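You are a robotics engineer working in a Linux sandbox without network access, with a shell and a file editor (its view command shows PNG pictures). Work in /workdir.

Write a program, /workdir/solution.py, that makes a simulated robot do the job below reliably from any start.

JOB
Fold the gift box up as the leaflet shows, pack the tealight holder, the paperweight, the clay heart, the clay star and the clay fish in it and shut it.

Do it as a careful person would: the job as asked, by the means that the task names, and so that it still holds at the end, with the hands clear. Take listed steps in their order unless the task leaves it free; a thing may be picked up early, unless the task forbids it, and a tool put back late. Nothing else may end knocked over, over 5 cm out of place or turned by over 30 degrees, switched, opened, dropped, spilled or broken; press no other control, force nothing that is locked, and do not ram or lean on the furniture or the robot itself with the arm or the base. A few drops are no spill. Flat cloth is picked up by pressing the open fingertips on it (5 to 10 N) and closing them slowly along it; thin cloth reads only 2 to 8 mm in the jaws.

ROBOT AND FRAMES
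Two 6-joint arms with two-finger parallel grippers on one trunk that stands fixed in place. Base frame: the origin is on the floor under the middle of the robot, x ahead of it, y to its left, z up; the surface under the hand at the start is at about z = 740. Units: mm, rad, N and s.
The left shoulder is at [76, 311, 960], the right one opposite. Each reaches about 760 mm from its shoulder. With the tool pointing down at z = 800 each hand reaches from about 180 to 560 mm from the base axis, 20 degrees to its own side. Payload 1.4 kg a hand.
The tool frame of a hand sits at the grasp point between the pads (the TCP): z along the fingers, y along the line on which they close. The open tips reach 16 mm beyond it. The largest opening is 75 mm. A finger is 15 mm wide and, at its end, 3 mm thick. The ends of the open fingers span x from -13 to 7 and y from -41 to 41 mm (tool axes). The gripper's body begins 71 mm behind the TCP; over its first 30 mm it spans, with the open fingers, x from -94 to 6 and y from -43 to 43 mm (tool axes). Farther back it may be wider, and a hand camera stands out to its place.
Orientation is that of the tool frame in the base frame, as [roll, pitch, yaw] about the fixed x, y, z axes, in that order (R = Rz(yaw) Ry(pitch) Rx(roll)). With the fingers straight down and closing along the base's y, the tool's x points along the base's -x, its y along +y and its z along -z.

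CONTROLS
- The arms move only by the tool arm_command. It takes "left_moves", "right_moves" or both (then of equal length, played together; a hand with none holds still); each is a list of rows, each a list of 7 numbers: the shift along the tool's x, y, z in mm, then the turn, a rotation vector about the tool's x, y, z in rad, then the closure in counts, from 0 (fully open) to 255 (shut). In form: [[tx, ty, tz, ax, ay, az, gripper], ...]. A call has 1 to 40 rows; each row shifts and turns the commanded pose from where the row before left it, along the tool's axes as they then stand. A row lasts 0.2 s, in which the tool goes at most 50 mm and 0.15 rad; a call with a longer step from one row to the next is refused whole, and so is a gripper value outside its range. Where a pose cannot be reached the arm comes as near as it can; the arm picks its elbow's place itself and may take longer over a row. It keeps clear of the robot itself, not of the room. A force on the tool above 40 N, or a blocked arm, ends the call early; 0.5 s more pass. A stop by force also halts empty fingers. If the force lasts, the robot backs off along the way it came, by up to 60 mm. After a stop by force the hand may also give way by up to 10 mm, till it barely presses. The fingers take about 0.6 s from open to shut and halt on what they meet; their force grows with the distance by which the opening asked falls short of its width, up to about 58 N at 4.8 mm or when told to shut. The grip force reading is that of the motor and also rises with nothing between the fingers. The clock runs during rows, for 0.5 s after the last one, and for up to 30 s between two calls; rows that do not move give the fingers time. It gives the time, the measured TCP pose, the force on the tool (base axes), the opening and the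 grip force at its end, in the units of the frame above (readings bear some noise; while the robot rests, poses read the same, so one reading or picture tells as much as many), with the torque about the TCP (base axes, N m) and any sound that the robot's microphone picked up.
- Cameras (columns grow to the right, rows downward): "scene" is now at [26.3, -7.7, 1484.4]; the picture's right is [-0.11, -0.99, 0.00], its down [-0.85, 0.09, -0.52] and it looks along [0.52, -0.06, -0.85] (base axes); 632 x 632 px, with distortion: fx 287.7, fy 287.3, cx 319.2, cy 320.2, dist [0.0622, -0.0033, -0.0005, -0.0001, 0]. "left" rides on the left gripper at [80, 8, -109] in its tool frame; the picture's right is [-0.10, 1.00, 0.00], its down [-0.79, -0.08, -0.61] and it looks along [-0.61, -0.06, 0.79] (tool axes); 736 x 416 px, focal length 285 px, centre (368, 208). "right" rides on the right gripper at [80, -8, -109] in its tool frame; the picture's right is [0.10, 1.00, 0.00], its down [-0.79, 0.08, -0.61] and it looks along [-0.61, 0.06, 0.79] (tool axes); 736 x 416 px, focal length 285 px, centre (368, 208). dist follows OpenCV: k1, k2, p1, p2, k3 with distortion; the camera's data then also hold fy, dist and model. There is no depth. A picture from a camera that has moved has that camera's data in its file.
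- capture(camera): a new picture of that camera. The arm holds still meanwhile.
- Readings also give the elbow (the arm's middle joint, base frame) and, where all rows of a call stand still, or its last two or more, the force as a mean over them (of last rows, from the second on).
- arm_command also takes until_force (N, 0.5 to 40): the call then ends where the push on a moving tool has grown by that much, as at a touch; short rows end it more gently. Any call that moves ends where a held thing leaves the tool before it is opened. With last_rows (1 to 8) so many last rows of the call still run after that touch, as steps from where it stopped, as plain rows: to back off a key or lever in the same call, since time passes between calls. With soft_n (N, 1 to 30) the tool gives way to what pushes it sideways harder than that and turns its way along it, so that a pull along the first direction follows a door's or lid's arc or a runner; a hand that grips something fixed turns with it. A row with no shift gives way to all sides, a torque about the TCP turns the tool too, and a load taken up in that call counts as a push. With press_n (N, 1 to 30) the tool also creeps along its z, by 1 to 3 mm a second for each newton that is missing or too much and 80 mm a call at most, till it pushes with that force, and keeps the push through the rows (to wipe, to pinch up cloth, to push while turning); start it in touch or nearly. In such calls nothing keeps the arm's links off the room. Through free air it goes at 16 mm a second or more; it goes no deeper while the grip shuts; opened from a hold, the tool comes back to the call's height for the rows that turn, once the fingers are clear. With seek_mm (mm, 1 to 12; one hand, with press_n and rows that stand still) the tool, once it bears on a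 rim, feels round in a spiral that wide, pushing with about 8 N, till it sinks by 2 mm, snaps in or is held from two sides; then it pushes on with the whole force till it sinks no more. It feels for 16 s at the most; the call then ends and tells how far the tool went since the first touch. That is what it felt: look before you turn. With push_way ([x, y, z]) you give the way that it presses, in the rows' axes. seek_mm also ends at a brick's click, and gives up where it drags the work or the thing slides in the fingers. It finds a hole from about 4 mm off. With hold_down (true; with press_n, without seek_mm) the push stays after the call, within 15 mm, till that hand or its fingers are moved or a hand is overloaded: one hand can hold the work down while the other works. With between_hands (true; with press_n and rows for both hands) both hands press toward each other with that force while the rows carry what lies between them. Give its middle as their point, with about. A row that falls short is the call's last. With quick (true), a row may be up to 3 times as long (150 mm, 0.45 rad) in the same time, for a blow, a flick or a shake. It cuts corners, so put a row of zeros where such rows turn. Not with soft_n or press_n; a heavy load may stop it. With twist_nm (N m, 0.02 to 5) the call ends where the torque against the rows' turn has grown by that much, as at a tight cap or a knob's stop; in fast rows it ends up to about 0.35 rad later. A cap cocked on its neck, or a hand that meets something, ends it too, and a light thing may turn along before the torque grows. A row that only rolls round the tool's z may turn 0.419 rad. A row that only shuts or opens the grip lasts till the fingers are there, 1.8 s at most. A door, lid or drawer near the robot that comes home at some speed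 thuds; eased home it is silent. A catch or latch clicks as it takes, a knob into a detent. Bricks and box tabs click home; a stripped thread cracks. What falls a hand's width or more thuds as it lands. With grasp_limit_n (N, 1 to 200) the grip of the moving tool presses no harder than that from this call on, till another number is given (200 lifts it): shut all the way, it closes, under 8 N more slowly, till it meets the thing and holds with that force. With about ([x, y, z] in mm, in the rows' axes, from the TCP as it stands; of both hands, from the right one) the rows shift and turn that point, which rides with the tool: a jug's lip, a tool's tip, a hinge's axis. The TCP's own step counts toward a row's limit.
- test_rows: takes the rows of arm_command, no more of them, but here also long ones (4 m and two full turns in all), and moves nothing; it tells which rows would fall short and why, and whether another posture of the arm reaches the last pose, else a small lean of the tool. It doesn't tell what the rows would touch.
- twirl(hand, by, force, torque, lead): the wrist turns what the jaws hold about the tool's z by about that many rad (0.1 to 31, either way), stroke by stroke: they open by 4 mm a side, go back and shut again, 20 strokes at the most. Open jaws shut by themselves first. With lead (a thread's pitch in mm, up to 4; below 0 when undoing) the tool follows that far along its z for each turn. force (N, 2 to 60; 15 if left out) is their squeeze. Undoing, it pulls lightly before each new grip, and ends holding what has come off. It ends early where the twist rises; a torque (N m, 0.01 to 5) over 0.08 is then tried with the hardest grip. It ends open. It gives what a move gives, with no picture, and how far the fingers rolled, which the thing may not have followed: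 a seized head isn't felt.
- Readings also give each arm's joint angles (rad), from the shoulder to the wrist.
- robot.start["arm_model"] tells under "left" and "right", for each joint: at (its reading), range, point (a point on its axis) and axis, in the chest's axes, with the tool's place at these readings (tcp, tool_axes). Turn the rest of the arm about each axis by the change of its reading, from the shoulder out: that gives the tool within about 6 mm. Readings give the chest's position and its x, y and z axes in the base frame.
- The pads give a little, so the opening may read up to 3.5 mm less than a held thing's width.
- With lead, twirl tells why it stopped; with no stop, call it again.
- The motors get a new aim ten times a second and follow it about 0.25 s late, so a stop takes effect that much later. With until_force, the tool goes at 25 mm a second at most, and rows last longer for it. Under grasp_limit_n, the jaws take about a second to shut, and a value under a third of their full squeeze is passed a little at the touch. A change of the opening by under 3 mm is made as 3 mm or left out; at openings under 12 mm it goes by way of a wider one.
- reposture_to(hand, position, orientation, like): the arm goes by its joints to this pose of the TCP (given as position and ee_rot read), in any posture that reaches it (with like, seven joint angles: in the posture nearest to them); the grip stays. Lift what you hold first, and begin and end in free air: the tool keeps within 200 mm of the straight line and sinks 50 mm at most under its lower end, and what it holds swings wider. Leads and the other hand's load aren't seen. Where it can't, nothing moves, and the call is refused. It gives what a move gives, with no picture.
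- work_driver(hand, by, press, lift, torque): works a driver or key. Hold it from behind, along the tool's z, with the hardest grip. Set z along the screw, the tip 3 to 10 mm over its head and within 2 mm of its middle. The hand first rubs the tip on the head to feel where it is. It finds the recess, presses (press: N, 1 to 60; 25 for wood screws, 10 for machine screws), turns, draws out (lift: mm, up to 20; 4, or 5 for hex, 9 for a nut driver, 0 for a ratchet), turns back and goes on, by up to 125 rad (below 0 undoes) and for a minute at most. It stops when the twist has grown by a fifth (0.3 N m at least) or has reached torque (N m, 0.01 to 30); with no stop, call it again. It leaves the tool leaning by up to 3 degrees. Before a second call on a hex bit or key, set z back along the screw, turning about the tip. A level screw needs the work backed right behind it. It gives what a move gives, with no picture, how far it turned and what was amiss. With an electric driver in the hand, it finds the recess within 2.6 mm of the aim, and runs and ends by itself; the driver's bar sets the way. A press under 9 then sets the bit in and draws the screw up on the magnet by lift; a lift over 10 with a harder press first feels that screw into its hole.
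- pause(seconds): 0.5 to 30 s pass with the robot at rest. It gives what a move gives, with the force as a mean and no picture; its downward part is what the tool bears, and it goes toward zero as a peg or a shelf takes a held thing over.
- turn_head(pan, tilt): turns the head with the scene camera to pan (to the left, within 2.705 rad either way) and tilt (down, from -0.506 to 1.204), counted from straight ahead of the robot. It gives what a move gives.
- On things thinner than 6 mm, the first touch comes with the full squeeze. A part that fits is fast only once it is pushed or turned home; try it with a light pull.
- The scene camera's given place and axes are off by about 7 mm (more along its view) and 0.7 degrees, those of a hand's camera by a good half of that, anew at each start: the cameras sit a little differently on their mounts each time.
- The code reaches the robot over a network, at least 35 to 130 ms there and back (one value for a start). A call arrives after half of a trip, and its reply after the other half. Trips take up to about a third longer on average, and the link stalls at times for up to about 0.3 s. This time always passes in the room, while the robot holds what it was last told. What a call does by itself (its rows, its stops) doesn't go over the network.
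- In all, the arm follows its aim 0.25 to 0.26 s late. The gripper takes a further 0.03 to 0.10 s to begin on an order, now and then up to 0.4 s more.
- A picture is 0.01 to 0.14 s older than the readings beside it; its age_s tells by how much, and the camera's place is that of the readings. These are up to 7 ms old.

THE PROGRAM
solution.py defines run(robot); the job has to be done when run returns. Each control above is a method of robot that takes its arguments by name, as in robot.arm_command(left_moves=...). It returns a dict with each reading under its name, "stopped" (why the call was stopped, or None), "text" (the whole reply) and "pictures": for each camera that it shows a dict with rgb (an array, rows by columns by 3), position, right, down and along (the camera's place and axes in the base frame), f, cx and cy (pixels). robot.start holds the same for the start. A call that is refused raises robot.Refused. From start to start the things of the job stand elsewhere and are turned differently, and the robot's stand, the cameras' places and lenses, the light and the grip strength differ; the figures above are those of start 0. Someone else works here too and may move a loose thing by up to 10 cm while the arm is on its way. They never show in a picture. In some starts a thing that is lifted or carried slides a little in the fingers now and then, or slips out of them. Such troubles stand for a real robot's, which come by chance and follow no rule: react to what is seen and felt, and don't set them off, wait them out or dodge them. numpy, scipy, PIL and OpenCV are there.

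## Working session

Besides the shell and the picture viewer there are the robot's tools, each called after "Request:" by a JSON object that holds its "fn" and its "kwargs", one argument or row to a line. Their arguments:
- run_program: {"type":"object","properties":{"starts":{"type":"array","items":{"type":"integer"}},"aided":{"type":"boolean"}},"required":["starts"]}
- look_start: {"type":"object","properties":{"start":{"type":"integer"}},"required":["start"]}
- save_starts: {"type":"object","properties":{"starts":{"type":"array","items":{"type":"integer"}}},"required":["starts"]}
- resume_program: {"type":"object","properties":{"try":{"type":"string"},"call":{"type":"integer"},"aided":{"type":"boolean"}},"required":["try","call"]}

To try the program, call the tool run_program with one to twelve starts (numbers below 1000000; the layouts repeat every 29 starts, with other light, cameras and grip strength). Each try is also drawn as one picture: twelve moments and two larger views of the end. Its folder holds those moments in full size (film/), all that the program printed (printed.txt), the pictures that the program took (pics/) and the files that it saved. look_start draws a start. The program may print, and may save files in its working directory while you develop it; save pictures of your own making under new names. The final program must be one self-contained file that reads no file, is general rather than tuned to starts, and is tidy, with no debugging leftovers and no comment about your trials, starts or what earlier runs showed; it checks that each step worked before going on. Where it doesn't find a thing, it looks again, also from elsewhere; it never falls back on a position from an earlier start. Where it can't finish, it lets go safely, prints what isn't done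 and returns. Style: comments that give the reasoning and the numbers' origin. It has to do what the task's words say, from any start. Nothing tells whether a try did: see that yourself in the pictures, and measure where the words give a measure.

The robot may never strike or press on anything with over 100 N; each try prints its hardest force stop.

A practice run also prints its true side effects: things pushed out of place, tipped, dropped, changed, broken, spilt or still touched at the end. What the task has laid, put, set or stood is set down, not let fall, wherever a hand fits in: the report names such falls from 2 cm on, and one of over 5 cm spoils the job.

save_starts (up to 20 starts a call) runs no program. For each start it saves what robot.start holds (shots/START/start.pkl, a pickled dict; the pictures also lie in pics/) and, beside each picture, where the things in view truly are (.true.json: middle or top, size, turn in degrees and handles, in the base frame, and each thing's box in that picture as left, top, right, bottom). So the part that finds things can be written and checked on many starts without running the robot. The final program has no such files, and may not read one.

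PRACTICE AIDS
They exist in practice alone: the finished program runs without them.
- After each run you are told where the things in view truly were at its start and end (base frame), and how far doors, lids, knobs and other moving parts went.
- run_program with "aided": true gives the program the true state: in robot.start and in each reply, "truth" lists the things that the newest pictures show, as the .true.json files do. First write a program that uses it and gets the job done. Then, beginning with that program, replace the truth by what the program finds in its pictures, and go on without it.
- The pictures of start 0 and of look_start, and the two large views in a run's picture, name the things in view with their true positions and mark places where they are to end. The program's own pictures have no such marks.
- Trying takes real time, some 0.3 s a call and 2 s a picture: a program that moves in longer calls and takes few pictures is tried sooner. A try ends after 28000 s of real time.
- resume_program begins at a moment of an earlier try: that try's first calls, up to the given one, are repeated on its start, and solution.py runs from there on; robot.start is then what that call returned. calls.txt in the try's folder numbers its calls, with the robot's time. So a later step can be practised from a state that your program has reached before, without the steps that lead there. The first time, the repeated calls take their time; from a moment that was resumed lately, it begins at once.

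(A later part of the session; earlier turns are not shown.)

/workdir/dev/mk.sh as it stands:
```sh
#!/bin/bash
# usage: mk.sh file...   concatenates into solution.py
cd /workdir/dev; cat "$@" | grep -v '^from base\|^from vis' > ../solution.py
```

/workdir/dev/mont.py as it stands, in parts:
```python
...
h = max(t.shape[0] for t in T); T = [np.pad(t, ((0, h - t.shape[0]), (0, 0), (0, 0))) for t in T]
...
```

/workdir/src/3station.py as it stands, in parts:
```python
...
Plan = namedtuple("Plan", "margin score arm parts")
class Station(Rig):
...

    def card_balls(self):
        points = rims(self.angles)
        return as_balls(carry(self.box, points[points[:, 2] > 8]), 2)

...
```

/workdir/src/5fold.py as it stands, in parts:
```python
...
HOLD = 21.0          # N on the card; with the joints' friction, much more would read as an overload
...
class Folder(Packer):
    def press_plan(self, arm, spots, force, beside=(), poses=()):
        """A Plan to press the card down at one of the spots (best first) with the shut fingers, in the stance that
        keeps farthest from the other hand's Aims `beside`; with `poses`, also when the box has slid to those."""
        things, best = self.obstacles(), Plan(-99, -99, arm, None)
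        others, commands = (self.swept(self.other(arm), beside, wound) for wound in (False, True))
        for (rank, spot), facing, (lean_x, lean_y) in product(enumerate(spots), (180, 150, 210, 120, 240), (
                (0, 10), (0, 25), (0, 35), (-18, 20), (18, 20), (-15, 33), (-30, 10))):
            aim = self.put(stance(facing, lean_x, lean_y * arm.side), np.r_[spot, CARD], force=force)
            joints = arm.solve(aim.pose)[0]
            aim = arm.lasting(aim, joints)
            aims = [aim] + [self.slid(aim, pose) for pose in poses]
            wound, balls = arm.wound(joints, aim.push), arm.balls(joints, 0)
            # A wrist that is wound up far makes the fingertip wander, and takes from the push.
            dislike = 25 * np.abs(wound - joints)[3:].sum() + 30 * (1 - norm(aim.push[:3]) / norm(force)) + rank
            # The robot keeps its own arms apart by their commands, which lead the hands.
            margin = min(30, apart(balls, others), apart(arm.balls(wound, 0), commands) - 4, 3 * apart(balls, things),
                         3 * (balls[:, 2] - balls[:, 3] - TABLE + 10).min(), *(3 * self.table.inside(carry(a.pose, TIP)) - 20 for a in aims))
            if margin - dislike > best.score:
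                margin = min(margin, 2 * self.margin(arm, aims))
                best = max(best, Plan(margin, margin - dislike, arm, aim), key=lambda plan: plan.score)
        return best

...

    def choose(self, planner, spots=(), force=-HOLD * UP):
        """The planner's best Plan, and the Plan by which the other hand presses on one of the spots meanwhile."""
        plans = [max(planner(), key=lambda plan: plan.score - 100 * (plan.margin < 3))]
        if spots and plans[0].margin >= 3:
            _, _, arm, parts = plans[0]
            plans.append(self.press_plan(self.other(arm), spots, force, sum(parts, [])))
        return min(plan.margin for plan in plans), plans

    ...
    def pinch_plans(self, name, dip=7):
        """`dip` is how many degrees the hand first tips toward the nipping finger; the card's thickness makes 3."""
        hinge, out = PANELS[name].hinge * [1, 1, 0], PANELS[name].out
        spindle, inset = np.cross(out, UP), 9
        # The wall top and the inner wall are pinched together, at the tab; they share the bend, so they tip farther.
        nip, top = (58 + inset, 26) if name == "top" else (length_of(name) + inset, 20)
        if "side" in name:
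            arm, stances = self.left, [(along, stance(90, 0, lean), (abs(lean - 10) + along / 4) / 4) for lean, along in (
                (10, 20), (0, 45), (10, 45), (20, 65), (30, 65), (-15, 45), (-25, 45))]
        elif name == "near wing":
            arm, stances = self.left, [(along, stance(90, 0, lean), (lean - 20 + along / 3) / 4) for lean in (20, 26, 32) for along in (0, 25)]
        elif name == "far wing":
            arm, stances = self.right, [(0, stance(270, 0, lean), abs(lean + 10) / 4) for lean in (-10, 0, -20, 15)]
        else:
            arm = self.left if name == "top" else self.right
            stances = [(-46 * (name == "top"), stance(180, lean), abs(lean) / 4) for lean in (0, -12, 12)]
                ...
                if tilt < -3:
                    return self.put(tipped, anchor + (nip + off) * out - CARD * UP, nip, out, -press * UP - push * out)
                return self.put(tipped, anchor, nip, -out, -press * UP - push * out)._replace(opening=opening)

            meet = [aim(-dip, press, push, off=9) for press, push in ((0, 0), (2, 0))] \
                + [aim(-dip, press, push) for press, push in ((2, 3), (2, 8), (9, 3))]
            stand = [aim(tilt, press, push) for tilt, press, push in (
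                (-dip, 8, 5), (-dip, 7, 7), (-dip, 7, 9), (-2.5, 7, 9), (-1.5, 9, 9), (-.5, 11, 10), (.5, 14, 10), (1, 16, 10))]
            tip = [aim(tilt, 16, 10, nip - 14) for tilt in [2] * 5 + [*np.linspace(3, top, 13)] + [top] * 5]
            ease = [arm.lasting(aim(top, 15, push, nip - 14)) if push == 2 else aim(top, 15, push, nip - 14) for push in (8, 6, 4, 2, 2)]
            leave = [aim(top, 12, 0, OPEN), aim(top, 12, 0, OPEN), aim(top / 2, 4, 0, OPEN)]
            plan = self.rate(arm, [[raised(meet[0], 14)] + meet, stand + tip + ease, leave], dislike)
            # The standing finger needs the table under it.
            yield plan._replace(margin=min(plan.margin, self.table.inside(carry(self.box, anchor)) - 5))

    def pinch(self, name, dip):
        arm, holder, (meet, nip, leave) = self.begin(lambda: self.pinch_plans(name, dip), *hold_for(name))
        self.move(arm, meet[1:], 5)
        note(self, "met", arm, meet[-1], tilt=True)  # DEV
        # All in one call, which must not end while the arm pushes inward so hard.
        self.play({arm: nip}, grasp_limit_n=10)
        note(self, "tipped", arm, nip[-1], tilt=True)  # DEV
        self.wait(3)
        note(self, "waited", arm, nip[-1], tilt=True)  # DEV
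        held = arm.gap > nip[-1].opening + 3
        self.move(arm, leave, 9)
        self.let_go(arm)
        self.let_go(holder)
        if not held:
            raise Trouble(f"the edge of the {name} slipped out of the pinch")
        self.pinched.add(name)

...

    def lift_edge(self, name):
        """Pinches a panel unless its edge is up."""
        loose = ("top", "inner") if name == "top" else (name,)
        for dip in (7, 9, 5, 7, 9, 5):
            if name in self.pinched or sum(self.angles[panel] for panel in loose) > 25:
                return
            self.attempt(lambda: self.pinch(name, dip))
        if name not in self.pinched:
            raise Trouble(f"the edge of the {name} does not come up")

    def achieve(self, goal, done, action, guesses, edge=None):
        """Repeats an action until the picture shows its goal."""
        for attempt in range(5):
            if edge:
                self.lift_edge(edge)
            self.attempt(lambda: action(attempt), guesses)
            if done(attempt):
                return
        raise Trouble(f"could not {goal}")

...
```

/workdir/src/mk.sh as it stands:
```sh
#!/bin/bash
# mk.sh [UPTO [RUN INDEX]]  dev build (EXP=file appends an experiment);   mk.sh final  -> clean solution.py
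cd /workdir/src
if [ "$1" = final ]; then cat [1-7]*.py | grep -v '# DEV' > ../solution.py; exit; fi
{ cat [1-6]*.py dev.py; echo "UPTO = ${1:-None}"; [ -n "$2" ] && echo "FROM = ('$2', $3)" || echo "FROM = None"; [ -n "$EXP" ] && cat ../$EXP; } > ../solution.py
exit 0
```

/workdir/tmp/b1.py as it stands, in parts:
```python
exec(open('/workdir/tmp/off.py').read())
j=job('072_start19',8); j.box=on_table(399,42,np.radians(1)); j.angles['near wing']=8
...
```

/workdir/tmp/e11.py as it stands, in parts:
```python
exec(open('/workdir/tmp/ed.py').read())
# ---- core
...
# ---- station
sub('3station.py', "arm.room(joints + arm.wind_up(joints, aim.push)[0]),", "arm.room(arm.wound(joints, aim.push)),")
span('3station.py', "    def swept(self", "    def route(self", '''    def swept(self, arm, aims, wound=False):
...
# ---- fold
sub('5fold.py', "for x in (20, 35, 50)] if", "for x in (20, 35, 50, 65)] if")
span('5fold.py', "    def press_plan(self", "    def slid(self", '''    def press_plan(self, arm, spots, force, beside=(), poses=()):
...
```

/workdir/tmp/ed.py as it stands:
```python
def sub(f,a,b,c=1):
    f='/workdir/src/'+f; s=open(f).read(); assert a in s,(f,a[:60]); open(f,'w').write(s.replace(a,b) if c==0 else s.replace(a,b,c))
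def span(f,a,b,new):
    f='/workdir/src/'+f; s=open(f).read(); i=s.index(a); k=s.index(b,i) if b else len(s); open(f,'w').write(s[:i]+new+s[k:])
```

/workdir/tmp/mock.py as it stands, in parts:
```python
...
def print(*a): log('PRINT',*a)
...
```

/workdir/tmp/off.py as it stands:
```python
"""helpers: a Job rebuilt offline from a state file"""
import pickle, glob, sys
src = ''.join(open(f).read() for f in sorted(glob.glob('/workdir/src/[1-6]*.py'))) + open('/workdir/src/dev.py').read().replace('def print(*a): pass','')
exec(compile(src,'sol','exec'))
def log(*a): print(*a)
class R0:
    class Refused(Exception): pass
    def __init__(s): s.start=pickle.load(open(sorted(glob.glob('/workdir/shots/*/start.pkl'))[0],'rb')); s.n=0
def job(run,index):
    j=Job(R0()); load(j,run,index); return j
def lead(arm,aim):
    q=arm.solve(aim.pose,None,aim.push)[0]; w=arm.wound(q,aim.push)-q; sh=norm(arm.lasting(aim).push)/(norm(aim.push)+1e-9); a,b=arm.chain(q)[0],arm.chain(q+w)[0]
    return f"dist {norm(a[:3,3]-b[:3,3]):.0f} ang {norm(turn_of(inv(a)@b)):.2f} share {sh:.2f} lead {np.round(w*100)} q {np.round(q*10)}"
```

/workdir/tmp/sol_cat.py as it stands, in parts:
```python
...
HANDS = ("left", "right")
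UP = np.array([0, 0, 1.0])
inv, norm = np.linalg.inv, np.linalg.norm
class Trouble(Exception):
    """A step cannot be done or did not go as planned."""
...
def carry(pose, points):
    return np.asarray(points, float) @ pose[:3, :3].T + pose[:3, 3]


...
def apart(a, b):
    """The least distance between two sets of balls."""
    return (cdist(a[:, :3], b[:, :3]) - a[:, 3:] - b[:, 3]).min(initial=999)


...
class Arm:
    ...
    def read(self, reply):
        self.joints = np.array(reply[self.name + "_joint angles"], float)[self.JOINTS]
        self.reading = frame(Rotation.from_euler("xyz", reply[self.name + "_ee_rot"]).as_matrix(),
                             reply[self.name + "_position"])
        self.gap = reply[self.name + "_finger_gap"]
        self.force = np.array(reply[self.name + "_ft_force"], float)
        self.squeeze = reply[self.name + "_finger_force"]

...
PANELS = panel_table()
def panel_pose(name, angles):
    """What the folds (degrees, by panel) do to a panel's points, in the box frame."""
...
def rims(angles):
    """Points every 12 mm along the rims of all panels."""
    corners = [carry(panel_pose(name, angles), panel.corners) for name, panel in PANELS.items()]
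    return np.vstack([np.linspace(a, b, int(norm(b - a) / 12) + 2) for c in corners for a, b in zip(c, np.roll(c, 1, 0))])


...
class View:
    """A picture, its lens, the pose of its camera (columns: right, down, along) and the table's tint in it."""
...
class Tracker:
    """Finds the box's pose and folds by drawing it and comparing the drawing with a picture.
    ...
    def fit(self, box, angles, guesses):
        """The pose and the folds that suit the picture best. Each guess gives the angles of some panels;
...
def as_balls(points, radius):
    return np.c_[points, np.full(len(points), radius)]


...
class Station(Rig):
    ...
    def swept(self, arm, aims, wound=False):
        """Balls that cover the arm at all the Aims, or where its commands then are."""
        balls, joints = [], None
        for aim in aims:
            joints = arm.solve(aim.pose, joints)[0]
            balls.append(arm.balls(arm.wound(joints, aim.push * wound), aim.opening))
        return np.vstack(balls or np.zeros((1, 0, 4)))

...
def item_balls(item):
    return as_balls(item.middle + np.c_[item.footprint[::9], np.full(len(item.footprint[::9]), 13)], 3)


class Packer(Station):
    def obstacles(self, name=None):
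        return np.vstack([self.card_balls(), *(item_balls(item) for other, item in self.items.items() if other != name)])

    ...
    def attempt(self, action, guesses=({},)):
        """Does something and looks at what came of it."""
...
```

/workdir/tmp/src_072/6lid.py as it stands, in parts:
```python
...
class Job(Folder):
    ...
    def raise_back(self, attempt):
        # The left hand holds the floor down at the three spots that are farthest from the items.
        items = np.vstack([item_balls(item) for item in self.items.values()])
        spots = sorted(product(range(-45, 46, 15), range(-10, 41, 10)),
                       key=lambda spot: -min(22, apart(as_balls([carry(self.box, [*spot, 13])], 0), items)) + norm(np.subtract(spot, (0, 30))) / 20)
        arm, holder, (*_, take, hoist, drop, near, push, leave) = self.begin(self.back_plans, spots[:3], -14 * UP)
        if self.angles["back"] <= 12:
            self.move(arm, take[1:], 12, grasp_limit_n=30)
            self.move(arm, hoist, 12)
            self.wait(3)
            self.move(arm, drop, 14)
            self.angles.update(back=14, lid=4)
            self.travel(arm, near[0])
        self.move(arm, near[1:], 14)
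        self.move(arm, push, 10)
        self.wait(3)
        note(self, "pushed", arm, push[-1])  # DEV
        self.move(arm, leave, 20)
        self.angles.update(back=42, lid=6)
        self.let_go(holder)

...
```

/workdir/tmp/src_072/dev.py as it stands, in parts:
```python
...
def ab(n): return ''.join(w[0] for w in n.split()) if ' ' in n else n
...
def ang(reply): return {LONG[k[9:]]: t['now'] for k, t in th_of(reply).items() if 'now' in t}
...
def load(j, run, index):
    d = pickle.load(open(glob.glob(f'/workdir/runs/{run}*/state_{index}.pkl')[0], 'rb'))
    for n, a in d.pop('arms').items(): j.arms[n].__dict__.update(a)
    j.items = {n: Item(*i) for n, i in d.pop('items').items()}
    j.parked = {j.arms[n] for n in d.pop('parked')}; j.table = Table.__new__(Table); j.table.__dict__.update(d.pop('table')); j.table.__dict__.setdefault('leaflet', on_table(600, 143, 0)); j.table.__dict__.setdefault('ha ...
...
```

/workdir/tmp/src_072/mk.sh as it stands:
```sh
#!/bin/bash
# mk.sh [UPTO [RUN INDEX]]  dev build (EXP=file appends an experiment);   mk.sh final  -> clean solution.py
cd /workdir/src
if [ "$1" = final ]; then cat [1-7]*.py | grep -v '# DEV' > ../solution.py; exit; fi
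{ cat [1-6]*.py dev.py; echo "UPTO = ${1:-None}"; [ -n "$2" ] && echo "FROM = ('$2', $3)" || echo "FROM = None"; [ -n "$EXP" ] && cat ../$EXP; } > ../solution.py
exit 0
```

```bash
cd /workdir; awk '/far side up/{p=1} p' runs/078_start22/out.txt | grep -v 'follow\|steer\|hold ' | cut -c1-150 | awk '/shut the box/{exit} 1' | grep -v "plan\|met \|waited\|held\|down"
```

```text
== 6 fold the far side up (call 107, 263 s, real 370, near 40)
    tipped l miss [-0.3 -0.4 -1. ]  gap 54.6 6.6 tilt [ 0.3 -0.1  0. ] fs=25.1 
 look 304 box [362.7  10.7] 0.5 err [ 1.1 -0.2] -0.5 fit 0.000 
    dwelt l miss [-0.3 -0.1 -2. ]  gap 34.8 1.9  ffe=-27.9 fbe=-27.9 err [ 0.1 -1.2] -0.5
 look 364 box [362.5  12.1] 0.8 err [-0.   0.2] -0.2 fit 0.001 fs=86() 
== 7 fold the near front ear in (call 145, 364 s, real 511, near 38)
    dwelt l miss [-0.2  2.3  0.3]  gap 2.3 30.4  nfe=147.2 ns=84.6 err [1.  0.2] -0.2
 look 401 box [361.8  12.2] 1.0 err [0.3 0.3] -0.0 fit 0.001 nfe=100(86.0) ns=82() 
== 8 fold the far front ear in (call 155, 401 s, real 563, near 87)
    dwelt l miss [-0.1  1.5 -0.3]  gap 2.3 31.1  ffe=147.4 fs=84.7 err [0.3 0.3] -0.0
 look 441 box [362.1  12.3] 0.9 err [0.5 0.4] -0.1 fit 0.001 ffe=92() fs=84() 
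== 9 fold the near back ear in (call 165, 441 s, real 624, near 34)
    dwelt r miss [-0.   0.   1.9]  gap 2.3 29.9  nbe=161.7 err [0.5 0.4] -0.1
 look 479 box [361.6  12.1] 0.8 err [0.1 0.2] -0.2 fit 0.000 nbe=91() ns=83() 
== 10 fold the far back ear in (call 175, 479 s, real 679, near 43)
    dwelt r miss [ 3.3  4.3 -0.1]  gap 3.4 31.4  fbe=152.0 err [0.1 0.2] -0.2 tilt 1
 look 522 box [361.6  11.9] 0.7 err [0. 0.] -0.3 fit 0.000 fbe=88() fs=84() 
== 11 roll the front wall (call 185, 522 s, real 745, near 50)
    tipped l miss [-0.5 -1.7  0. ]  gap 57.2 7.2 tilt [-0.3 -0.5 -0.3] inner=15.5 top=16.4 
 look 559 box [362.2  12.9] 0.7 err [0.7 0. ] -0.3 fit 0.000 
    under l miss [-3.7 -3.4 -1.1]  gap 28.3 0.9  inner=4.2 top=5.2 
 look 591 box [362.2  12.6] 0.8 err [ 0.7 -0.3] -0.2 fit 0.000 front=1(-0.0) top=23(29.1) inner=11(6.6) 
    dwelt l miss [ 0.2 -2.9  1.8]  gap 0.0 42.6  err [ 0.7 -0.3] -0.2
 look 631 box [362.3  12.9] 0.8 err [-0.3  0. ] -0.2 fit 0.000 front=5(0.5) top=83(83.6) inner=3(6.7) 
    dwelt l miss [-0.7  2.2  0.3]  gap 2.3 31.0  inner=4.0 top=67.1 front=46.6 err [-0.3 -1. ] -0.2
 look 668 box [362.4  13.9] 0.9 err [-0.1  0. ] -0.1 fit 0.000 front=26(23.7) top=77(80.9) inner=10(5.7) 
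    snap l miss [-0.6  0.4  1.7]  gap 8.3 52.0  inner=107.0 top=73.3 fs=88.8 err [-0.1 -2. ] -0.1
  !! 707.8 None ['heard: click, click']
 look 717 box [363.1  15.4] 0.9 err [ 0.5 -0.5] -0.1 fit 0.000 front=90(89.5) top=79(83.4) inner=85(95.7) 
== 12 fold the far wing up (call 269, 717 s, real 1003, near 29)
    tipped r miss [ 1.4  0.6 -0.4]  gap 48.9 6.3 tilt [ 0.2 -0.5  0.3] fw=26.8 
 look 759 box [363.5  15.2] 1.0 err [-0.1 -0.6] -0.0 fit 0.000 
    dwelt r miss [ 1.9 -0.3  2.7]  gap 34.3 1.6  err [-0.1 -0.6] -0.0
 look 805 box [363.5  15.2] 0.9 err [-0.1 -0.7] -0.1 fit 0.000 fw=98(97.2) 
== 13 fold the near wing up (call 299, 805 s, real 1107, near 15)
    tipped l miss [-2.6 -0.3 -0.4]  gap 49.9 6.9 tilt [-1.   1.2 -0.3] nw=26.3 
 look 850 box [363.7  15. ] 1.0 err [ 0.2 -0.9] 0.0 fit 0.000 
  lead left 75 [7.9 0.1 2.1] [-11.9   4.3  -1.5]
    dwelt l miss [-1.3  4.1 -2.4]  gap 33.8 0.0  err [ 0.2 -0.9] 0.0
 look 897 box [363.8  15.2] 0.8 err [ 0.2 -0.7] -0.2 fit 0.000 nw=89(92.4) 
== 14 fold the flap up (call 332, 897 s, real 1216, near 35)
    tipped r miss [-1.6 -2.4 -0.4]  gap 50.2 7.7 tilt [-1.1  0.2  0.1] flap=26.9 
 look 940 box [363.8  14.2] 1.0 err [ 0.2 -1.7] -0.0 fit 0.000 
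    dwelt r miss [0.2 1.8 0.3]  gap 34.6 1.3  err [ 0.2 -1.7] -0.0
 look 980 box [363.9  15. ] 0.8 err [0.3 0.1] -0.2 fit 0.000 flap=52(49.3) 
== 15 pack the clay fish (call 357, 980 s, real 1317, near 37)
  item clay fish left [617.7 200.1 740. ] [-0.9 -4.2  0. ] 1.54 43 28 [ 0.4 -0.6 -0.7] err [-0.8 -2.8]
 look 1012 box [364.  15.] 0.7 err [0.4 0.1] -0.3 fit 0.009 
== 16 pack the tealight holder (call 369, 1012 s, real 1356, near 421)
  item tealight holder right [ 370.4 -493.9  740. ] [1.2 1.1 0. ] 1.03 57 47 [ 0.  0. -1.] err [2.8 0.2]
 look 1045 box [364.2  15. ] 0.7 err [0.6 0.2] -0.3 fit 0.009 
== 17 pack the paperweight (call 381, 1045 s, real 1399, near 343)
  item paperweight right [ 467.1 -453.9  740. ] [-0.2 -0.5  0. ] 0.85 47 22 [ 0.  0. -1.] err [ 1.5 -0.8]
 look 1081 box [364.3  15.1] 0.7 err [0.7 0.2] -0.3 fit 0.009 
== 18 pack the clay heart (call 394, 1081 s, real 1442, near 359)
  item clay heart left [205.  351.4 740. ] [ 0.5 -1.2  0. ] 1.04 46 10 [-0.1 -0.2 -1. ] err [-1.6  1.5]
 look 1114 box [364.4  15. ] 0.6 err [0.8 0.1] -0.4 fit 0.009 
== 19 pack the clay star (call 406, 1114 s, real 1472, near 380)
  item clay star left [280.8 274.1 740. ] [ 0.5 -0.4  0. ] 1.16 48 33 [ 0.  0. -1.] err [1.2 1.2]
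 look 1149 box [364.4  15. ] 0.6 err [0.8 0.1] -0.4 fit 0.009 
```

```bash
cd /workdir; awk '/shut the box/{p=1} p' runs/078_start22/out.txt | cut -c1-170 | head -48; for s in 18 14 19 15 7 3 10; do awk '/near side up/{p=1} /far side up/{p=0} p' runs/078_start$s/out.txt | grep 'tipped' | head -2 | cut -c1-100; done
```

```text
== 20 shut the box (call 418, 1149 s, real 1501, near 383)
  plan right 33.3 20.0 [ 0.4  0.5 -0.8] (28, array([ 2.1, 35.5,  5.1]))
    hold l miss [ 1.9  0.7 -0.8] x [ 0.5  0.5 12.6] gap 0.0 44.9  
    pushed r miss [  0.3  -5.9 -12.9]  gap 0.0 27.4  flap=3.0 lid=21.4 err [ 0.8 -0.9] -0.4
 look 1204 box [364.6  15.2] 1.2 err [ 1.  -0.7] 0.2 fit 0.023 back=37() lid=12(7.6) flap=20(18.3) 
   misfit 0.022
    pushed r miss [-0.3 -6.2 -4.3]  gap 0.0 27.9  top=92.1 lid=49.8 inner=87.1 flap=21.3 back=90.5 err [ 1.  -0.7] 0.2
    met l miss [ 2.5 -0.2  1.7]  gap 48.9 0.7  flap=33.0 lid=59.0 err [ 1.  -0.7] 0.2
    tuck l miss [ 1.  12.7  0.7] x [0.  1.8 1. ] gap 46.0 0.0  lid=64.9 err [0.9 0.9] 0.2
    tuck l miss [ 0.7 11.3 -1.8] x [0.1 2.8 1.2] gap 43.2 0.5  flap=29.0 lid=68.7 err [0.9 1.3] 0.2
    tuck l miss [ 1.1  7.8 -1.7] x [0.1 2.8 1.1] gap 39.0 0.4  lid=72.0 err [0.9 1.4] 0.2
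    tuck l miss [ 0.8  3.2 -1.2] x [0.1 2.8 0.9] gap 36.1 0.9  lid=75.0 err [0.9 1.4] 0.2
    tuck l miss [ 0.9  2.  -1.5] x [0.1 2.9 0.8] gap 36.4 0.8  lid=78.1 err [0.9 1.4] 0.2
    tuck l miss [ 1.   1.8 -1.1] x [0.1 2.9 0.7] gap 36.4 0.5  lid=81.2 err [0.9 1.3] 0.2
    tuck l miss [ 1.   2.  -1.7] x [0.1 3.  0.5] gap 36.4 0.7  lid=84.0 err [0.9 1.4] 0.2
    tuck l miss [ 1.   2.8 -3.6] x [0.1 3.  0.1] gap 36.1 0.6  flap=24.2 lid=87.3 err [0.9 1.4] 0.2
    steer l miss [ 5.4 -3.8 -4.8] x [0. 0. 0.] gap 74.9 0.0  flap=7.1 lid=89.5 
    steer l miss [ 5.6 -3.2 -3.5] x [ 0.  -0.8 -1.5] gap 74.6 0.0  flap=-0.1 
    steer l miss [ 5.6 -2.9 -3.1] x [ 0.  -1.4 -2.7] gap 74.6 0.0  
 look 1263 box [365.8  19.7] 1.7 err [ 1.3 -0.1] 0.7 fit 0.035 back=50() lid=51(53.7) flap=32() 
   misfit 0.035
    pushed r miss [-10.4 -10.  -27.2]  gap 0.0 28.1  inner=84.2 top=95.0 lid=63.0 flap=17.1 err [ -3.7 -53.1] -5.3
    met l miss [-1.5 -8.4 -9.6]  gap 49.4 0.0  flap=-51.9 back=59.3 fbe=102.2 err [ -3.7 -53.1] -5.3
    tuck l miss [ 0.7 25.3  2.3] x [0.1 2.6 1.5] gap 46.8 0.1  back=49.0 lid=55.4 flap=-15.1 fbe=89.6 err [ -4.1 -41.8] -5.3
    tuck l miss [-0.4  9.8 -0.9] x [0.1 2.7 1.4] gap 42.9 0.0  err [ -4. -43.] -5.3
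    tuck l miss [-0.  12.9 -4. ] x [0.1 2.8 1. ] gap 38.7 0.1  err [ -4.1 -41.8] -5.3
    tuck l miss [ 1.7  8.7 -3.4] x [0.1 2.9 0.8] gap 35.9 0.0  err [ -4.1 -41.8] -5.3
    tuck l miss [ 2.1  9.  -3.3] x [0.1 2.9 0.6] gap 35.9 0.0  err [ -4.1 -40.6] -5.3
    tuck l miss [ 1.7  8.6 -4.4] x [0.1 3.  0.4] gap 35.9 0.1  err [ -4.1 -40.6] -5.3
    tuck l miss [ 2.6  7.4 -3.4] x [0.1 3.  0.3] gap 35.9 0.0  err [ -4.1 -40.6] -5.3
    tuck l miss [ 3.   8.3 -4.2] x [0.1 3.  0.2] gap 35.9 0.1  err [ -4.1 -40.5] -5.3
    steer l miss [ 5.5 -7.8  5. ] x [0. 0. 0.] gap 74.9 0.3  
    steer l miss [ 5.8 -7.1  4.7] x [ 0.  -0.7  1. ] gap 74.9 0.7  
    steer l miss [ 3.6 -1.7  3.7] x [ 0.  -1.4  1.9] gap 74.9 0.1  
    steer l miss [ 3.  -1.3  3. ] x [ 0.  -1.3  2.7] gap 74.9 0.7  
 look 1320 box [372.5  67.8] 6.3 err [ 0.9 -0.1] 0.3 fit 0.034 back=49() lid=50() flap=56() 
   misfit 0.04
    pushed r miss [-12.3 -10.4 -24.1]  gap 0.0 28.1  lid=62.7 err [ -1.1 -56.1] -9.7
    met l miss [ -4.   -1.2 -18.1]  gap 47.3 0.1  flap=-51.4 back=56.9 fbe=96.6 err [ -1.1 -56.1] -9.7
    tuck l miss [-3.4 30.5  1. ] x [0.3 2.7 1.2] gap 44.7 0.2  back=46.5 lid=54.8 flap=-17.5 fbe=89.6 err [ -1.7 -40.5] -7.7
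    tuck l miss [-3.7  7.1  1.1] x [0.3 2.7 1.3] gap 41.6 0.1  err [ -1.4 -42.9] -7.7
    tuck l miss [-3.1 13.3 -3. ] x [0.3 2.8 1. ] gap 38.5 0.0  err [ -1.6 -41.3] -7.7
    tuck l miss [-2.7  9.5 -3.4] x [0.3 2.9 0.7] gap 34.6 0.1  err [ -1.6 -40.7] -7.7
    tuck l miss [-1.4  7.7 -2.7] x [0.3 2.9 0.6] gap 34.6 0.1  err [ -1.6 -40.8] -7.7
    tuck l miss [-1.7  7.4 -3.3] x [0.3 3.  0.4] gap 34.6 0.0  err [ -1.6 -40.8] -7.7
    tuck l miss [-2.2  9.1 -3.9] x [0.3 3.  0.2] gap 34.6 0.1  err [ -1.7 -40. ] -7.7
    tuck l miss [-1.2  8.2 -4.9] x [0.3 3.  0. ] gap 34.6 0.1  err [ -1.7 -40. ] -7.7
    steer l miss [-0.  -4.6 -9.2] x [0. 0. 0.] gap 74.6 0.0  
    tipped l miss [-0.5 -1.4  1. ]  gap 54.6 6.4 tilt [-0.4 -0.1  0.1] ns=24.9 
    tipped l miss [-1.6 -2.6  1.7]  gap 54.4 6.4 tilt [-1.3  0.9  1. ] ns=30.7 
    tipped l miss [-1.2 -1.9  0.4]  gap 54.0 6.2 tilt [-0.7  0.8  0.7] ns=30.6 
    tipped l miss [-3.5 -0.2 -0.1]  gap 57.4 6.4 tilt [0.1 0.9 0.5] ns=31.4 
    tipped l miss [-0.1 -0.6 -0.6]  gap 54.9 6.6 tilt [-0.5  0.5  0.6] ns=24.7 
    tipped l miss [-1.6 -0.7 -1. ]  gap 57.6 6.6 tilt [-0.8  1.1  0.8] ns=25.1 
    tipped l miss [ 2.5 -0.8  0.2]  gap 47.3 5.6 tilt [ 0.  -0.6  0.6] ns=29.7 
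    tipped l miss [ 0.7 -1.6  0.7]  gap 47.9 3.9 tilt [-0.7  0.3  0.8] ns=44.1 
```

```bash
cd /workdir; cat dev/mont.py; ls runs/078_start22/film runs/078_start22 | head -50; python - <<'EOF'
exec(open('/workdir/tmp/off.py').read())
j=job('078_start22',20)
items = np.vstack([item_balls(item) for item in j.items.values()])
spots = sorted(product(range(-45, 46, 15), range(-10, 41, 10)), key=lambda spot: -min(22, apart(as_balls([carry(j.box, [*spot, 13])], 0), items)) + norm(np.subtract(spot, (0, 30))) / 20)
m,(p,h)=j.choose(j.back_plans,spots[:3],-14*UP)
print(spots[:3], (inv(j.box)@h.parts.pose).round(2))
b=j.swept(h.arm,[h.parts])
for tot in (90,100,106,112,120):
    for lid in (4,20):
        A=dict(j.angles,back=min(90,tot-lid)); A['lid']=tot-A['back']
        pts=np.vstack([np.linspace(*carry(panel_pose(n,A),PANELS[n].corners[[2,3]]),12) for n in ('lid','flap')])
        print(tot,lid,round(apart(b,as_balls(carry(j.box,pts),2))),end='; ')
EOF
```

```text
"""mont.py RUN cols scale idx.. [crop x0,y0,x1,y1]: montage of logged pictures -> tmp/m.png ; no idx lists them"""
import sys, pickle, glob, cv2, numpy as np
L = pickle.load(open(glob.glob(f'/workdir/runs/{sys.argv[1]}*/log.pkl')[0], 'rb'))
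if len(sys.argv) == 2:
    print(' '.join(f"{i}:{c[0]}{d.get('t', '')}" for i, (c, d, r) in enumerate(L))); sys.exit()
cols, sc = int(sys.argv[2]), float(sys.argv[3]); crop = [a for a in sys.argv[4:] if ',' in a]
T = []
for i in [int(a) for a in sys.argv[4:] if ',' not in a]:
    c, d, r = L[i]; im = r['pictures'][c]['rgb']
    if c == 'scene': x0, y0, x1, y1 = map(int, crop[0].split(',')) if crop else (190, 190, 490, 410); im = im[y0:y1, x0:x1]
    im = cv2.resize(im, None, fx=sc * 300 / im.shape[1], fy=sc * 300 / im.shape[1], interpolation=cv2.INTER_CUBIC).copy()
    cv2.putText(im, str(i), (4, 16), 0, .6, (255, 255, 0), 2); T.append(im)
h = max(t.shape[0] for t in T); T = [np.pad(t, ((0, h - t.shape[0]), (0, 0), (0, 0))) for t in T]
while len(T) % cols: T.append(T[0] * 0)
cv2.imwrite('/workdir/tmp/m.png', np.vstack([np.hstack(T[i:i + cols]) for i in range(0, len(T), cols)])[..., ::-1])
runs/078_start22:
calls.txt
film
film.png
log.pkl
out.txt
pics
printed.txt
solution.py
state_0.pkl
state_1.pkl
state_10.pkl
state_11.pkl
state_12.pkl
state_13.pkl
state_14.pkl
state_15.pkl
state_16.pkl
state_17.pkl
state_18.pkl
state_19.pkl
state_2.pkl
state_20.pkl
state_3.pkl
state_4.pkl
state_5.pkl
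state_6.pkl
state_7.pkl
state_8.pkl
state_9.pkl

runs/078_start22/film:
00_0s.png
01_160s.png
02_352s.png
03_559s.png
04_759s.png
05_897s.png
06_1013s.png
07_1081s.png
08_1204s.png
09_1381s.png
10_1443s.png
11_1505s.png
[(0, 30), (0, 40), (0, 20)] [[-0.4  0.9  0.3 -1.8]
 [ 0.8  0.5 -0.3 39.8]
 [-0.4  0.1 -0.9 18.8]
 [ 0.   0.   0.   1. ]]
90 4 51; 90 20 63; 100 4 14; 100 20 22; 106 4 -6; 106 20 -3; 112 4 -26; 112 20 -26; 120 4 -47; 120 20 -47; 
```

```bash
cd /workdir; grep -n "class Tracker" -A 95 src/2see.py; grep -h "miss left\|miss right" runs/078_start15/out.txt
```

```text
367:class Tracker:
368-    """Finds the box's pose and folds by drawing it and comparing the drawing with a picture.
369-    The comparison is on brownness: none on the table, much on lying card, less on standing card."""
370-
371-    FINE = 3         # the drawing's pixels to one of the picture
372-
373-    def __init__(self, view, box):
374-        self.view = view
375-        near = view.pixels(carry(box, [(x, y, z) for x in (-200, 200) for y in (-400, 250) for z in (0, 110)]))
376-        self.corner = np.maximum(near.min(0).astype(int), 0)
377-        window = np.s_[self.corner[1]:int(near[:, 1].max()), self.corner[0]:int(near[:, 0].max())]
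378-        card, table = view.card[window], view.table[window]
379-        self.seen = sum(weight * (image - np.median(image[table])) / (np.percentile(image[card], 70) - np.median(image[table]))
380-                        for weight, image in ((.6, view.brown[window]), (.4, view.warmth[window]))).astype(np.float32)
381-        # The robot, the items and the room say nothing about the box; the blurred rim of the card does.
382-        self.known = cv2.morphologyEx((card | table).astype(np.uint8), cv2.MORPH_CLOSE, np.ones((5, 5))) > 0
383-        self.fine = cv2.resize(self.seen, None, fx=self.FINE, fy=self.FINE)
384-
385-    @staticmethod
386-    def solids(angles):
387-        return [carry(panel_pose(name, angles), np.vstack([panel.corners + side * CARD / 2 * UP for side in (-1, 1)]))
388-                for name, panel in PANELS.items()]
389-
390-    def paint(self, box, angles):
391-        """A picture of panel numbers, and how bright each panel is likely to be."""
392-        labels, solids = np.zeros(self.fine.shape, np.uint8), [carry(box, solid) for solid in self.solids(angles)]
393-        eye, shades = self.view.camera[:3, 3], np.zeros(len(solids) + 1)
394-        # Seen from above, the higher panel hides the lower, and of two walls the nearer hides the farther.
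395-        middles = np.array([solid.mean(0) for solid in solids])
396-        for i in np.argsort(middles[:, 2] - .04 * norm((middles - eye)[:, :2], axis=1)):
397-            at = (self.view.pixels(solids[i]) - self.corner + .5) * self.FINE - .5
398-            cv2.fillConvexPoly(labels, cv2.convexHull(np.round(at * 16).astype(np.int32)), int(i) + 1, shift=4)
399-            normal = unit(solids[i][len(solids[i]) // 2] - solids[i][0])
400-            shades[i + 1] = .6 + .4 * np.clip(normal[2] * np.sign(normal @ (eye - solids[i][0])), -.3, 1)
401-        return labels, shades
402-
403-    def shrink(self, drawing):
404-        return cv2.resize(drawing.astype(np.float32), self.seen.shape[::-1], interpolation=cv2.INTER_AREA)
405-
406-    def locate(self, box, angles):
407-        """The pose, within 160 mm and 36 degrees of the one given, at which the box's outline matches best."""
408-        half, steps = 110, 4.0 * np.arange(-150, 151)
409-        xs, ys = box[0, 3] + steps, box[1, 3] + steps
410-        level = np.nan_to_num(table_map(self.view, self.view.card.astype(np.float32) - self.view.table, xs, ys))
411-        shape, (column, row) = np.zeros(self.view.card.shape, np.float32), self.corner
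412-        shape[row:row + self.seen.shape[0], column:column + self.seen.shape[1]] = self.shrink(self.paint(box, angles)[0] > 0)
413-        shape = np.nan_to_num(table_map(self.view, shape, xs[40:-40], ys[40:-40]))
414-        pattern, best = shape - cv2.GaussianBlur(shape, (0, 0), 4), (-np.inf,)
415-        for degrees in np.arange(-36, 37, 1.5):
416-            turned = cv2.warpAffine(pattern, cv2.getRotationMatrix2D((half, half), degrees, 1), pattern.shape)
417-            _, score, _, (column, row) = cv2.minMaxLoc(cv2.matchTemplate(level, turned, cv2.TM_CCORR))
418-            best = max(best, (score, xs[row + half], ys[column + half], yaw_of(box) + np.radians(degrees)))
419-        return on_table(*best[1:])
420-
421-    def misses(self, box, angles, shades=None):
422-        """The drawing less the picture. Unless given, the panels' shades are drawn toward those seen."""
423-        labels, likely = self.paint(box, angles)
424-        if shades is None:
425-            on = (labels > 0) & np.kron(self.known, np.ones((self.FINE,) * 2, bool))
426-            count, total = (np.bincount(labels[on], w, len(likely)) for w in (None, self.fine[on]))
427-            shades = np.clip((total + 300 * likely) / (count + 300), likely - .2, likely + .2) * (likely > 0)
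428-        drawing = self.shrink(shades.astype(np.float32)[labels])
429-        return (cv2.GaussianBlur(drawing, (0, 0), .95) - self.seen)[self.known], shades
430-
431-    def cost(self, state):
432-        return np.log1p((self.misses(*state)[0] / .25) ** 2).sum()
433-
434-    def misfit(self, box, angles):
435-        """The share of the picture on and around the box that contradicts the drawing."""
436-        around = cv2.dilate(self.shrink(self.paint(box, angles)[0] > 0), np.ones((9, 9)))[self.known] > .5
437-        return np.sum(np.abs(self.misses(box, angles)[0][around]) > .55) / (around.sum() + 200)
438-
439-    def refine(self, box, angles, loose):
440-        """Fits the pose, and the angles of the loose panels, by Gauss-Newton steps."""
441-        def moved(x):
442-            return box @ frame(turn([0, 0, x[2] / 200]), [x[0], x[1], 0]), \
443-                {**angles, **{name: angles[name] + 1.5 * d for name, d in zip(loose, x[3:])}}
444-
445-        for _ in range(4):
446-            miss, shades = self.misses(box, angles)
447-            slope = np.array([self.misses(*moved(x), shades)[0] - self.misses(*moved(-x), shades)[0]
448-                              for x in np.eye(3 + len(loose))]) / 2
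449-            weighted = slope / (1 + (miss / .25) ** 2)
450-            step = np.linalg.solve(weighted @ slope.T + .01 * np.eye(len(slope)), -weighted @ miss)
451-            box, angles = moved(np.clip(step, -4, 4))
452-        return box, angles
453-
454-    def fit(self, box, angles, guesses):
455-        """The pose and the folds that suit the picture best. Each guess gives the angles of some panels;
456-        the first and the last differ most."""
457-        folds = [{**angles, **guess} for guess in guesses]
458-        box, best = min(((self.locate(box, fold), fold) for fold in folds[::max(1, len(folds) - 1)]), key=self.cost)
459-        box = self.refine(box, best, [])[0]
460-        return self.refine(*min(((box, fold) for fold in folds), key=self.cost), list(guesses[0]))
  !! miss left 5.6 [0.3 1.3 0.4 1.5 1.6 1.7]
  !! miss left 8.3 [ 0.1  1.2  0.4  1.5  1.  -0.6]
  !! miss left 10.6 [ 0.1  1.4  0.4  1.5  1.  -0.6]
```

```bash
cd /workdir; cat > tmp/t1.py <<'EOF'
exec(open('/workdir/tmp/off.py').read())
for d in sorted(glob.glob('/workdir/runs/078*')):
    L=pickle.load(open(d+'/log.pkl','rb')); st=pickle.load(open(d+'/state_5.pkl','rb')); out=[]; last=None
    for c,dd,r in L:
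        if c!='scene' or dd['cam'] is None: continue
        if min(abs(dd['state'][h][1,3]) for h in HANDS)<380: continue
        A=ang(r)
        for n in ('near side','far side','far wing','near wing','flap'):
            if n in A and (3<A[n]<45 and n!='flap' or n=='flap' and 3<A[n]<15 or n=='far side' and A[n]<3 and len(out)<1):
                v=View(r['pictures']['scene'],dd['cam'],st['casts']['scene'])
                b,a=Tracker(v,dd['box']).fit(dd['box'],dd['angles'],[{n:x} for x in (0,8,16,26,40)])
                out.append(f"{ab(n)} {a[n]:.0f}({A[n]:.0f})")
    print(d[-8:],*out,flush=True)
EOF
python tmp/t1.py
```

```text
_start10
_start14
_start15
_start18
_start19
_start22 fw 8(10) nw 10(10) flap 8(10)
8_start3
8_start7
```

```bash
cd /workdir; cat > tmp/t1.py <<'EOF'
exec(open('/workdir/tmp/off.py').read())
for d in sorted(glob.glob('/workdir/runs/078*')):
    L=pickle.load(open(d+'/log.pkl','rb')); st=pickle.load(open(d+'/state_5.pkl','rb')); out=[]; last=None
    for c,dd,r in L:
        if c!='scene' or dd['cam'] is None or r['time']<100: continue
        if min(abs(dd['state'][h][1,3]) for h in HANDS)<380: continue
        if dd['angles']['far side']>60 or len(out)>9: break
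        n='near side' if dd['angles']['near side']<60 else 'far side'
        v=View(r['pictures']['scene'],dd['cam'],st['casts']['scene'])
        b,a=Tracker(v,dd['box']).fit(dd['box'],dd['angles'],[{n:x} for x in (0,8,16,26,40,85)])
        out.append(f"{r['time']:.0f}:{ab(n)} {a[n]:.0f}")
    print(d[-8:],*out,flush=True)
EOF
python tmp/t1.py
```

```text
Traceback (most recent call last):
  File "/workdir/tmp/t1.py", line 5, in <module>
    if c!='scene' or dd['cam'] is None or r['time']<100: continue
                                          ~^^^^^^^^
KeyError: 'time'
```

```bash
cd /workdir; sed -i "s/ or r\['time'\]<100//; s/{r\['time'\]:.0f}://" tmp/t1.py; python tmp/t1.py
```

```text
_start10 ns -2 ns -7 ns -6 ns 6 ns 17 ns 22 ns 39 ns 44 ns 51
_start14 ns -3 ns -6 ns 10 ns 82 fs 1 fs 10 fs 14 fs 17 fs 19 fs 23
_start15 ns 1 ns -3 ns -4 ns 12 ns 84 fs 1 fs 9 fs 10 fs 9 fs 13
_start18 ns 1 ns 1 ns 0 ns 0 ns 7 ns 83 fs 9 fs 13 fs 16 fs 17
_start19 ns 0 ns -3 ns 12 ns 85 fs 8 fs 12 fs 15 fs 18 fs 18 fs 21
_start22 ns 1 ns 1 ns 2 ns 9 ns 84 fs 8 fs 86
8_start3 ns -0 ns -1 ns -1 ns 2 ns -2 ns 8 ns 85 fs 9 fs 11 fs 15
8_start7 ns 0 ns -0 ns 2 ns -1 ns 8 ns 83 fs 7 fs 10 fs 12 fs 16
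```

```bash
cd /workdir; python - <<'EOF'
exec(open('/workdir/tmp/ed.py').read())
sub('5fold.py', "spindle, inset = np.cross(out, UP), 9", "spindle, inset = np.cross(out, UP), 13")
sub('5fold.py', '''        if "side" in name:
            arm, stances = self.left, [(along''', '''        # The jaws close only so far that a standing finger that slides stays inside the crease.
        shut = nip - inset + 2
        if "side" in name:
            arm, stances = self.left, [(along''')
sub('5fold.py', "nip - 14", "shut", 0)
sub('5fold.py', "        held = arm.gap > nip[-1].opening + 3\n", "        held = arm.squeeze > 3\n")
span('5fold.py', "    def lift_edge(self", "    def achieve(self", '''    def lift_edge(self, name):
        """Pinches a panel unless its edge is up. An edge that slips out late has taken enough of a set."""
        loose = ("top", "inner") if name == "top" else (name,)
        for dip in (7, 9, 5, 7, 9, 5):
            if name in self.pinched or sum(self.angles[panel] for panel in loose) > 25:
                return
            self.attempt(lambda: self.pinch(name, dip), [{}] if name == "top" else [{name: a} for a in (0, 8, 16, 26, 40)])
            if name != "top" and self.angles[name] > 6:
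                self.pinched.add(name)
        if name not in self.pinched:
            raise Trouble(f"the edge of the {name} does not come up")

''')
sub('5fold.py', '''    def press_plan(self, arm, spots, force, beside=(), poses=()):
        """A Plan to press the card down at one of the spots (best first) with the shut fingers, in the stance that
        keeps farthest from the other hand's Aims `beside`; with `poses`, also when the box has slid to those."""
        things, best = self.obstacles(), Plan(-99, -99, arm, None)
''', '''    def press_plan(self, arm, spots, force, beside, poses=(), folds={}):
        """A Plan to press the card down at one of the spots (best first) with the shut fingers, in the stance that
        keeps farthest from the other hand's Aims `beside`; also once the box has slid to `poses` or has those `folds`."""
        things, best = np.vstack([self.obstacles(), self.card_balls(folds)]), Plan(-99, -99, arm, None)
''')
sub('5fold.py', "def choose(self, planner, spots=(), force=-HOLD * UP):", "def choose(self, planner, spots=(), force=-HOLD * UP, folds={}):")
sub('5fold.py', "spots, force, sum(parts, [])))", "spots, force, sum(parts, []), folds=folds))")
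sub('3station.py', '''    def card_balls(self):
        points = rims(self.angles)''', '''    def card_balls(self, folds={}):
        points = rims(self.angles | folds)''')
sub('6lid.py', "spots[:3], -14 * UP)", 'spots[:3], -14 * UP, {"back": 90, "lid": 20})')
sub('6lid.py', "112", "108", 0)
EOF
grep -n "108" src/6lid.py | cut -c1-120; python - <<'EOF'
exec(open('/workdir/tmp/off.py').read())
j=job('078_start22',20)
for x in (364,390,420):
  j.box[0,3]+=x-364; 
  for k,i in j.items.items(): j.items[k]=i._replace(middle=i.middle+[x-364,0,0])
  m,(p,*h)=j.choose(j.back_plans,[(0,30),(0,40),(0,20)],-14*UP,{"back":90,"lid":20})
  print(m,p.margin,h and (h[0].margin,h[0].parts.push,(inv(j.box)@h[0].parts.pose)[:3].round(2).T))
  j.box[0,3]-=x-364
  for k,i in j.items.items(): j.items[k]=i._replace(middle=i.middle-[x-364,0,0])
EOF
```

```text
44:        near, push = self.lid_push(max(17, self.angles["back"] + self.angles["lid"]), 108)
45:        leave = [Aim(aim.pose, 0) for aim in sum(self.lid_push(55, 108), [])[::-1]]
48:        yield plan._replace(margin=min(plan.margin, self.rate(self.right, self.lid_push(108, 140)).margin, self.choos
16.26833847029037 33.282826020730326 (np.float64(16.26833847029037), array([  0. ,   0. , -14. ,  54.8, -44.9,   0. ]), array([[-0.5,  0.7, -0.5],
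       [ 0.9,  0.4, -0.3],
       [-0. , -0.6, -0.8],
       [ 3.2, 23.9, 18.1]]))
17.679269077671186 31.34659152544732 (np.float64(17.679269077671186), array([  0. ,   0. , -14. ,  71.2, -25.6,   0. ]), array([[-0.9,  0. , -0.3],
       [ 0.1,  0.9, -0.3],
       [ 0.3, -0.3, -0.9],
       [ 1.9, 25.1, 17.9]]))
19.753396415026256 23.816820198115217 (np.float64(19.753396415026256), array([  0. ,   0. , -14. ,  71.2, -25.6,   0. ]), array([[-0.9,  0. , -0.3],
       [ 0.1,  0.9, -0.3],
       [ 0.3, -0.3, -0.9],
       [ 1.9, 25.1, 17.9]]))
```

```bash
cd /workdir; src/mk.sh
```

```text
(no output)
```

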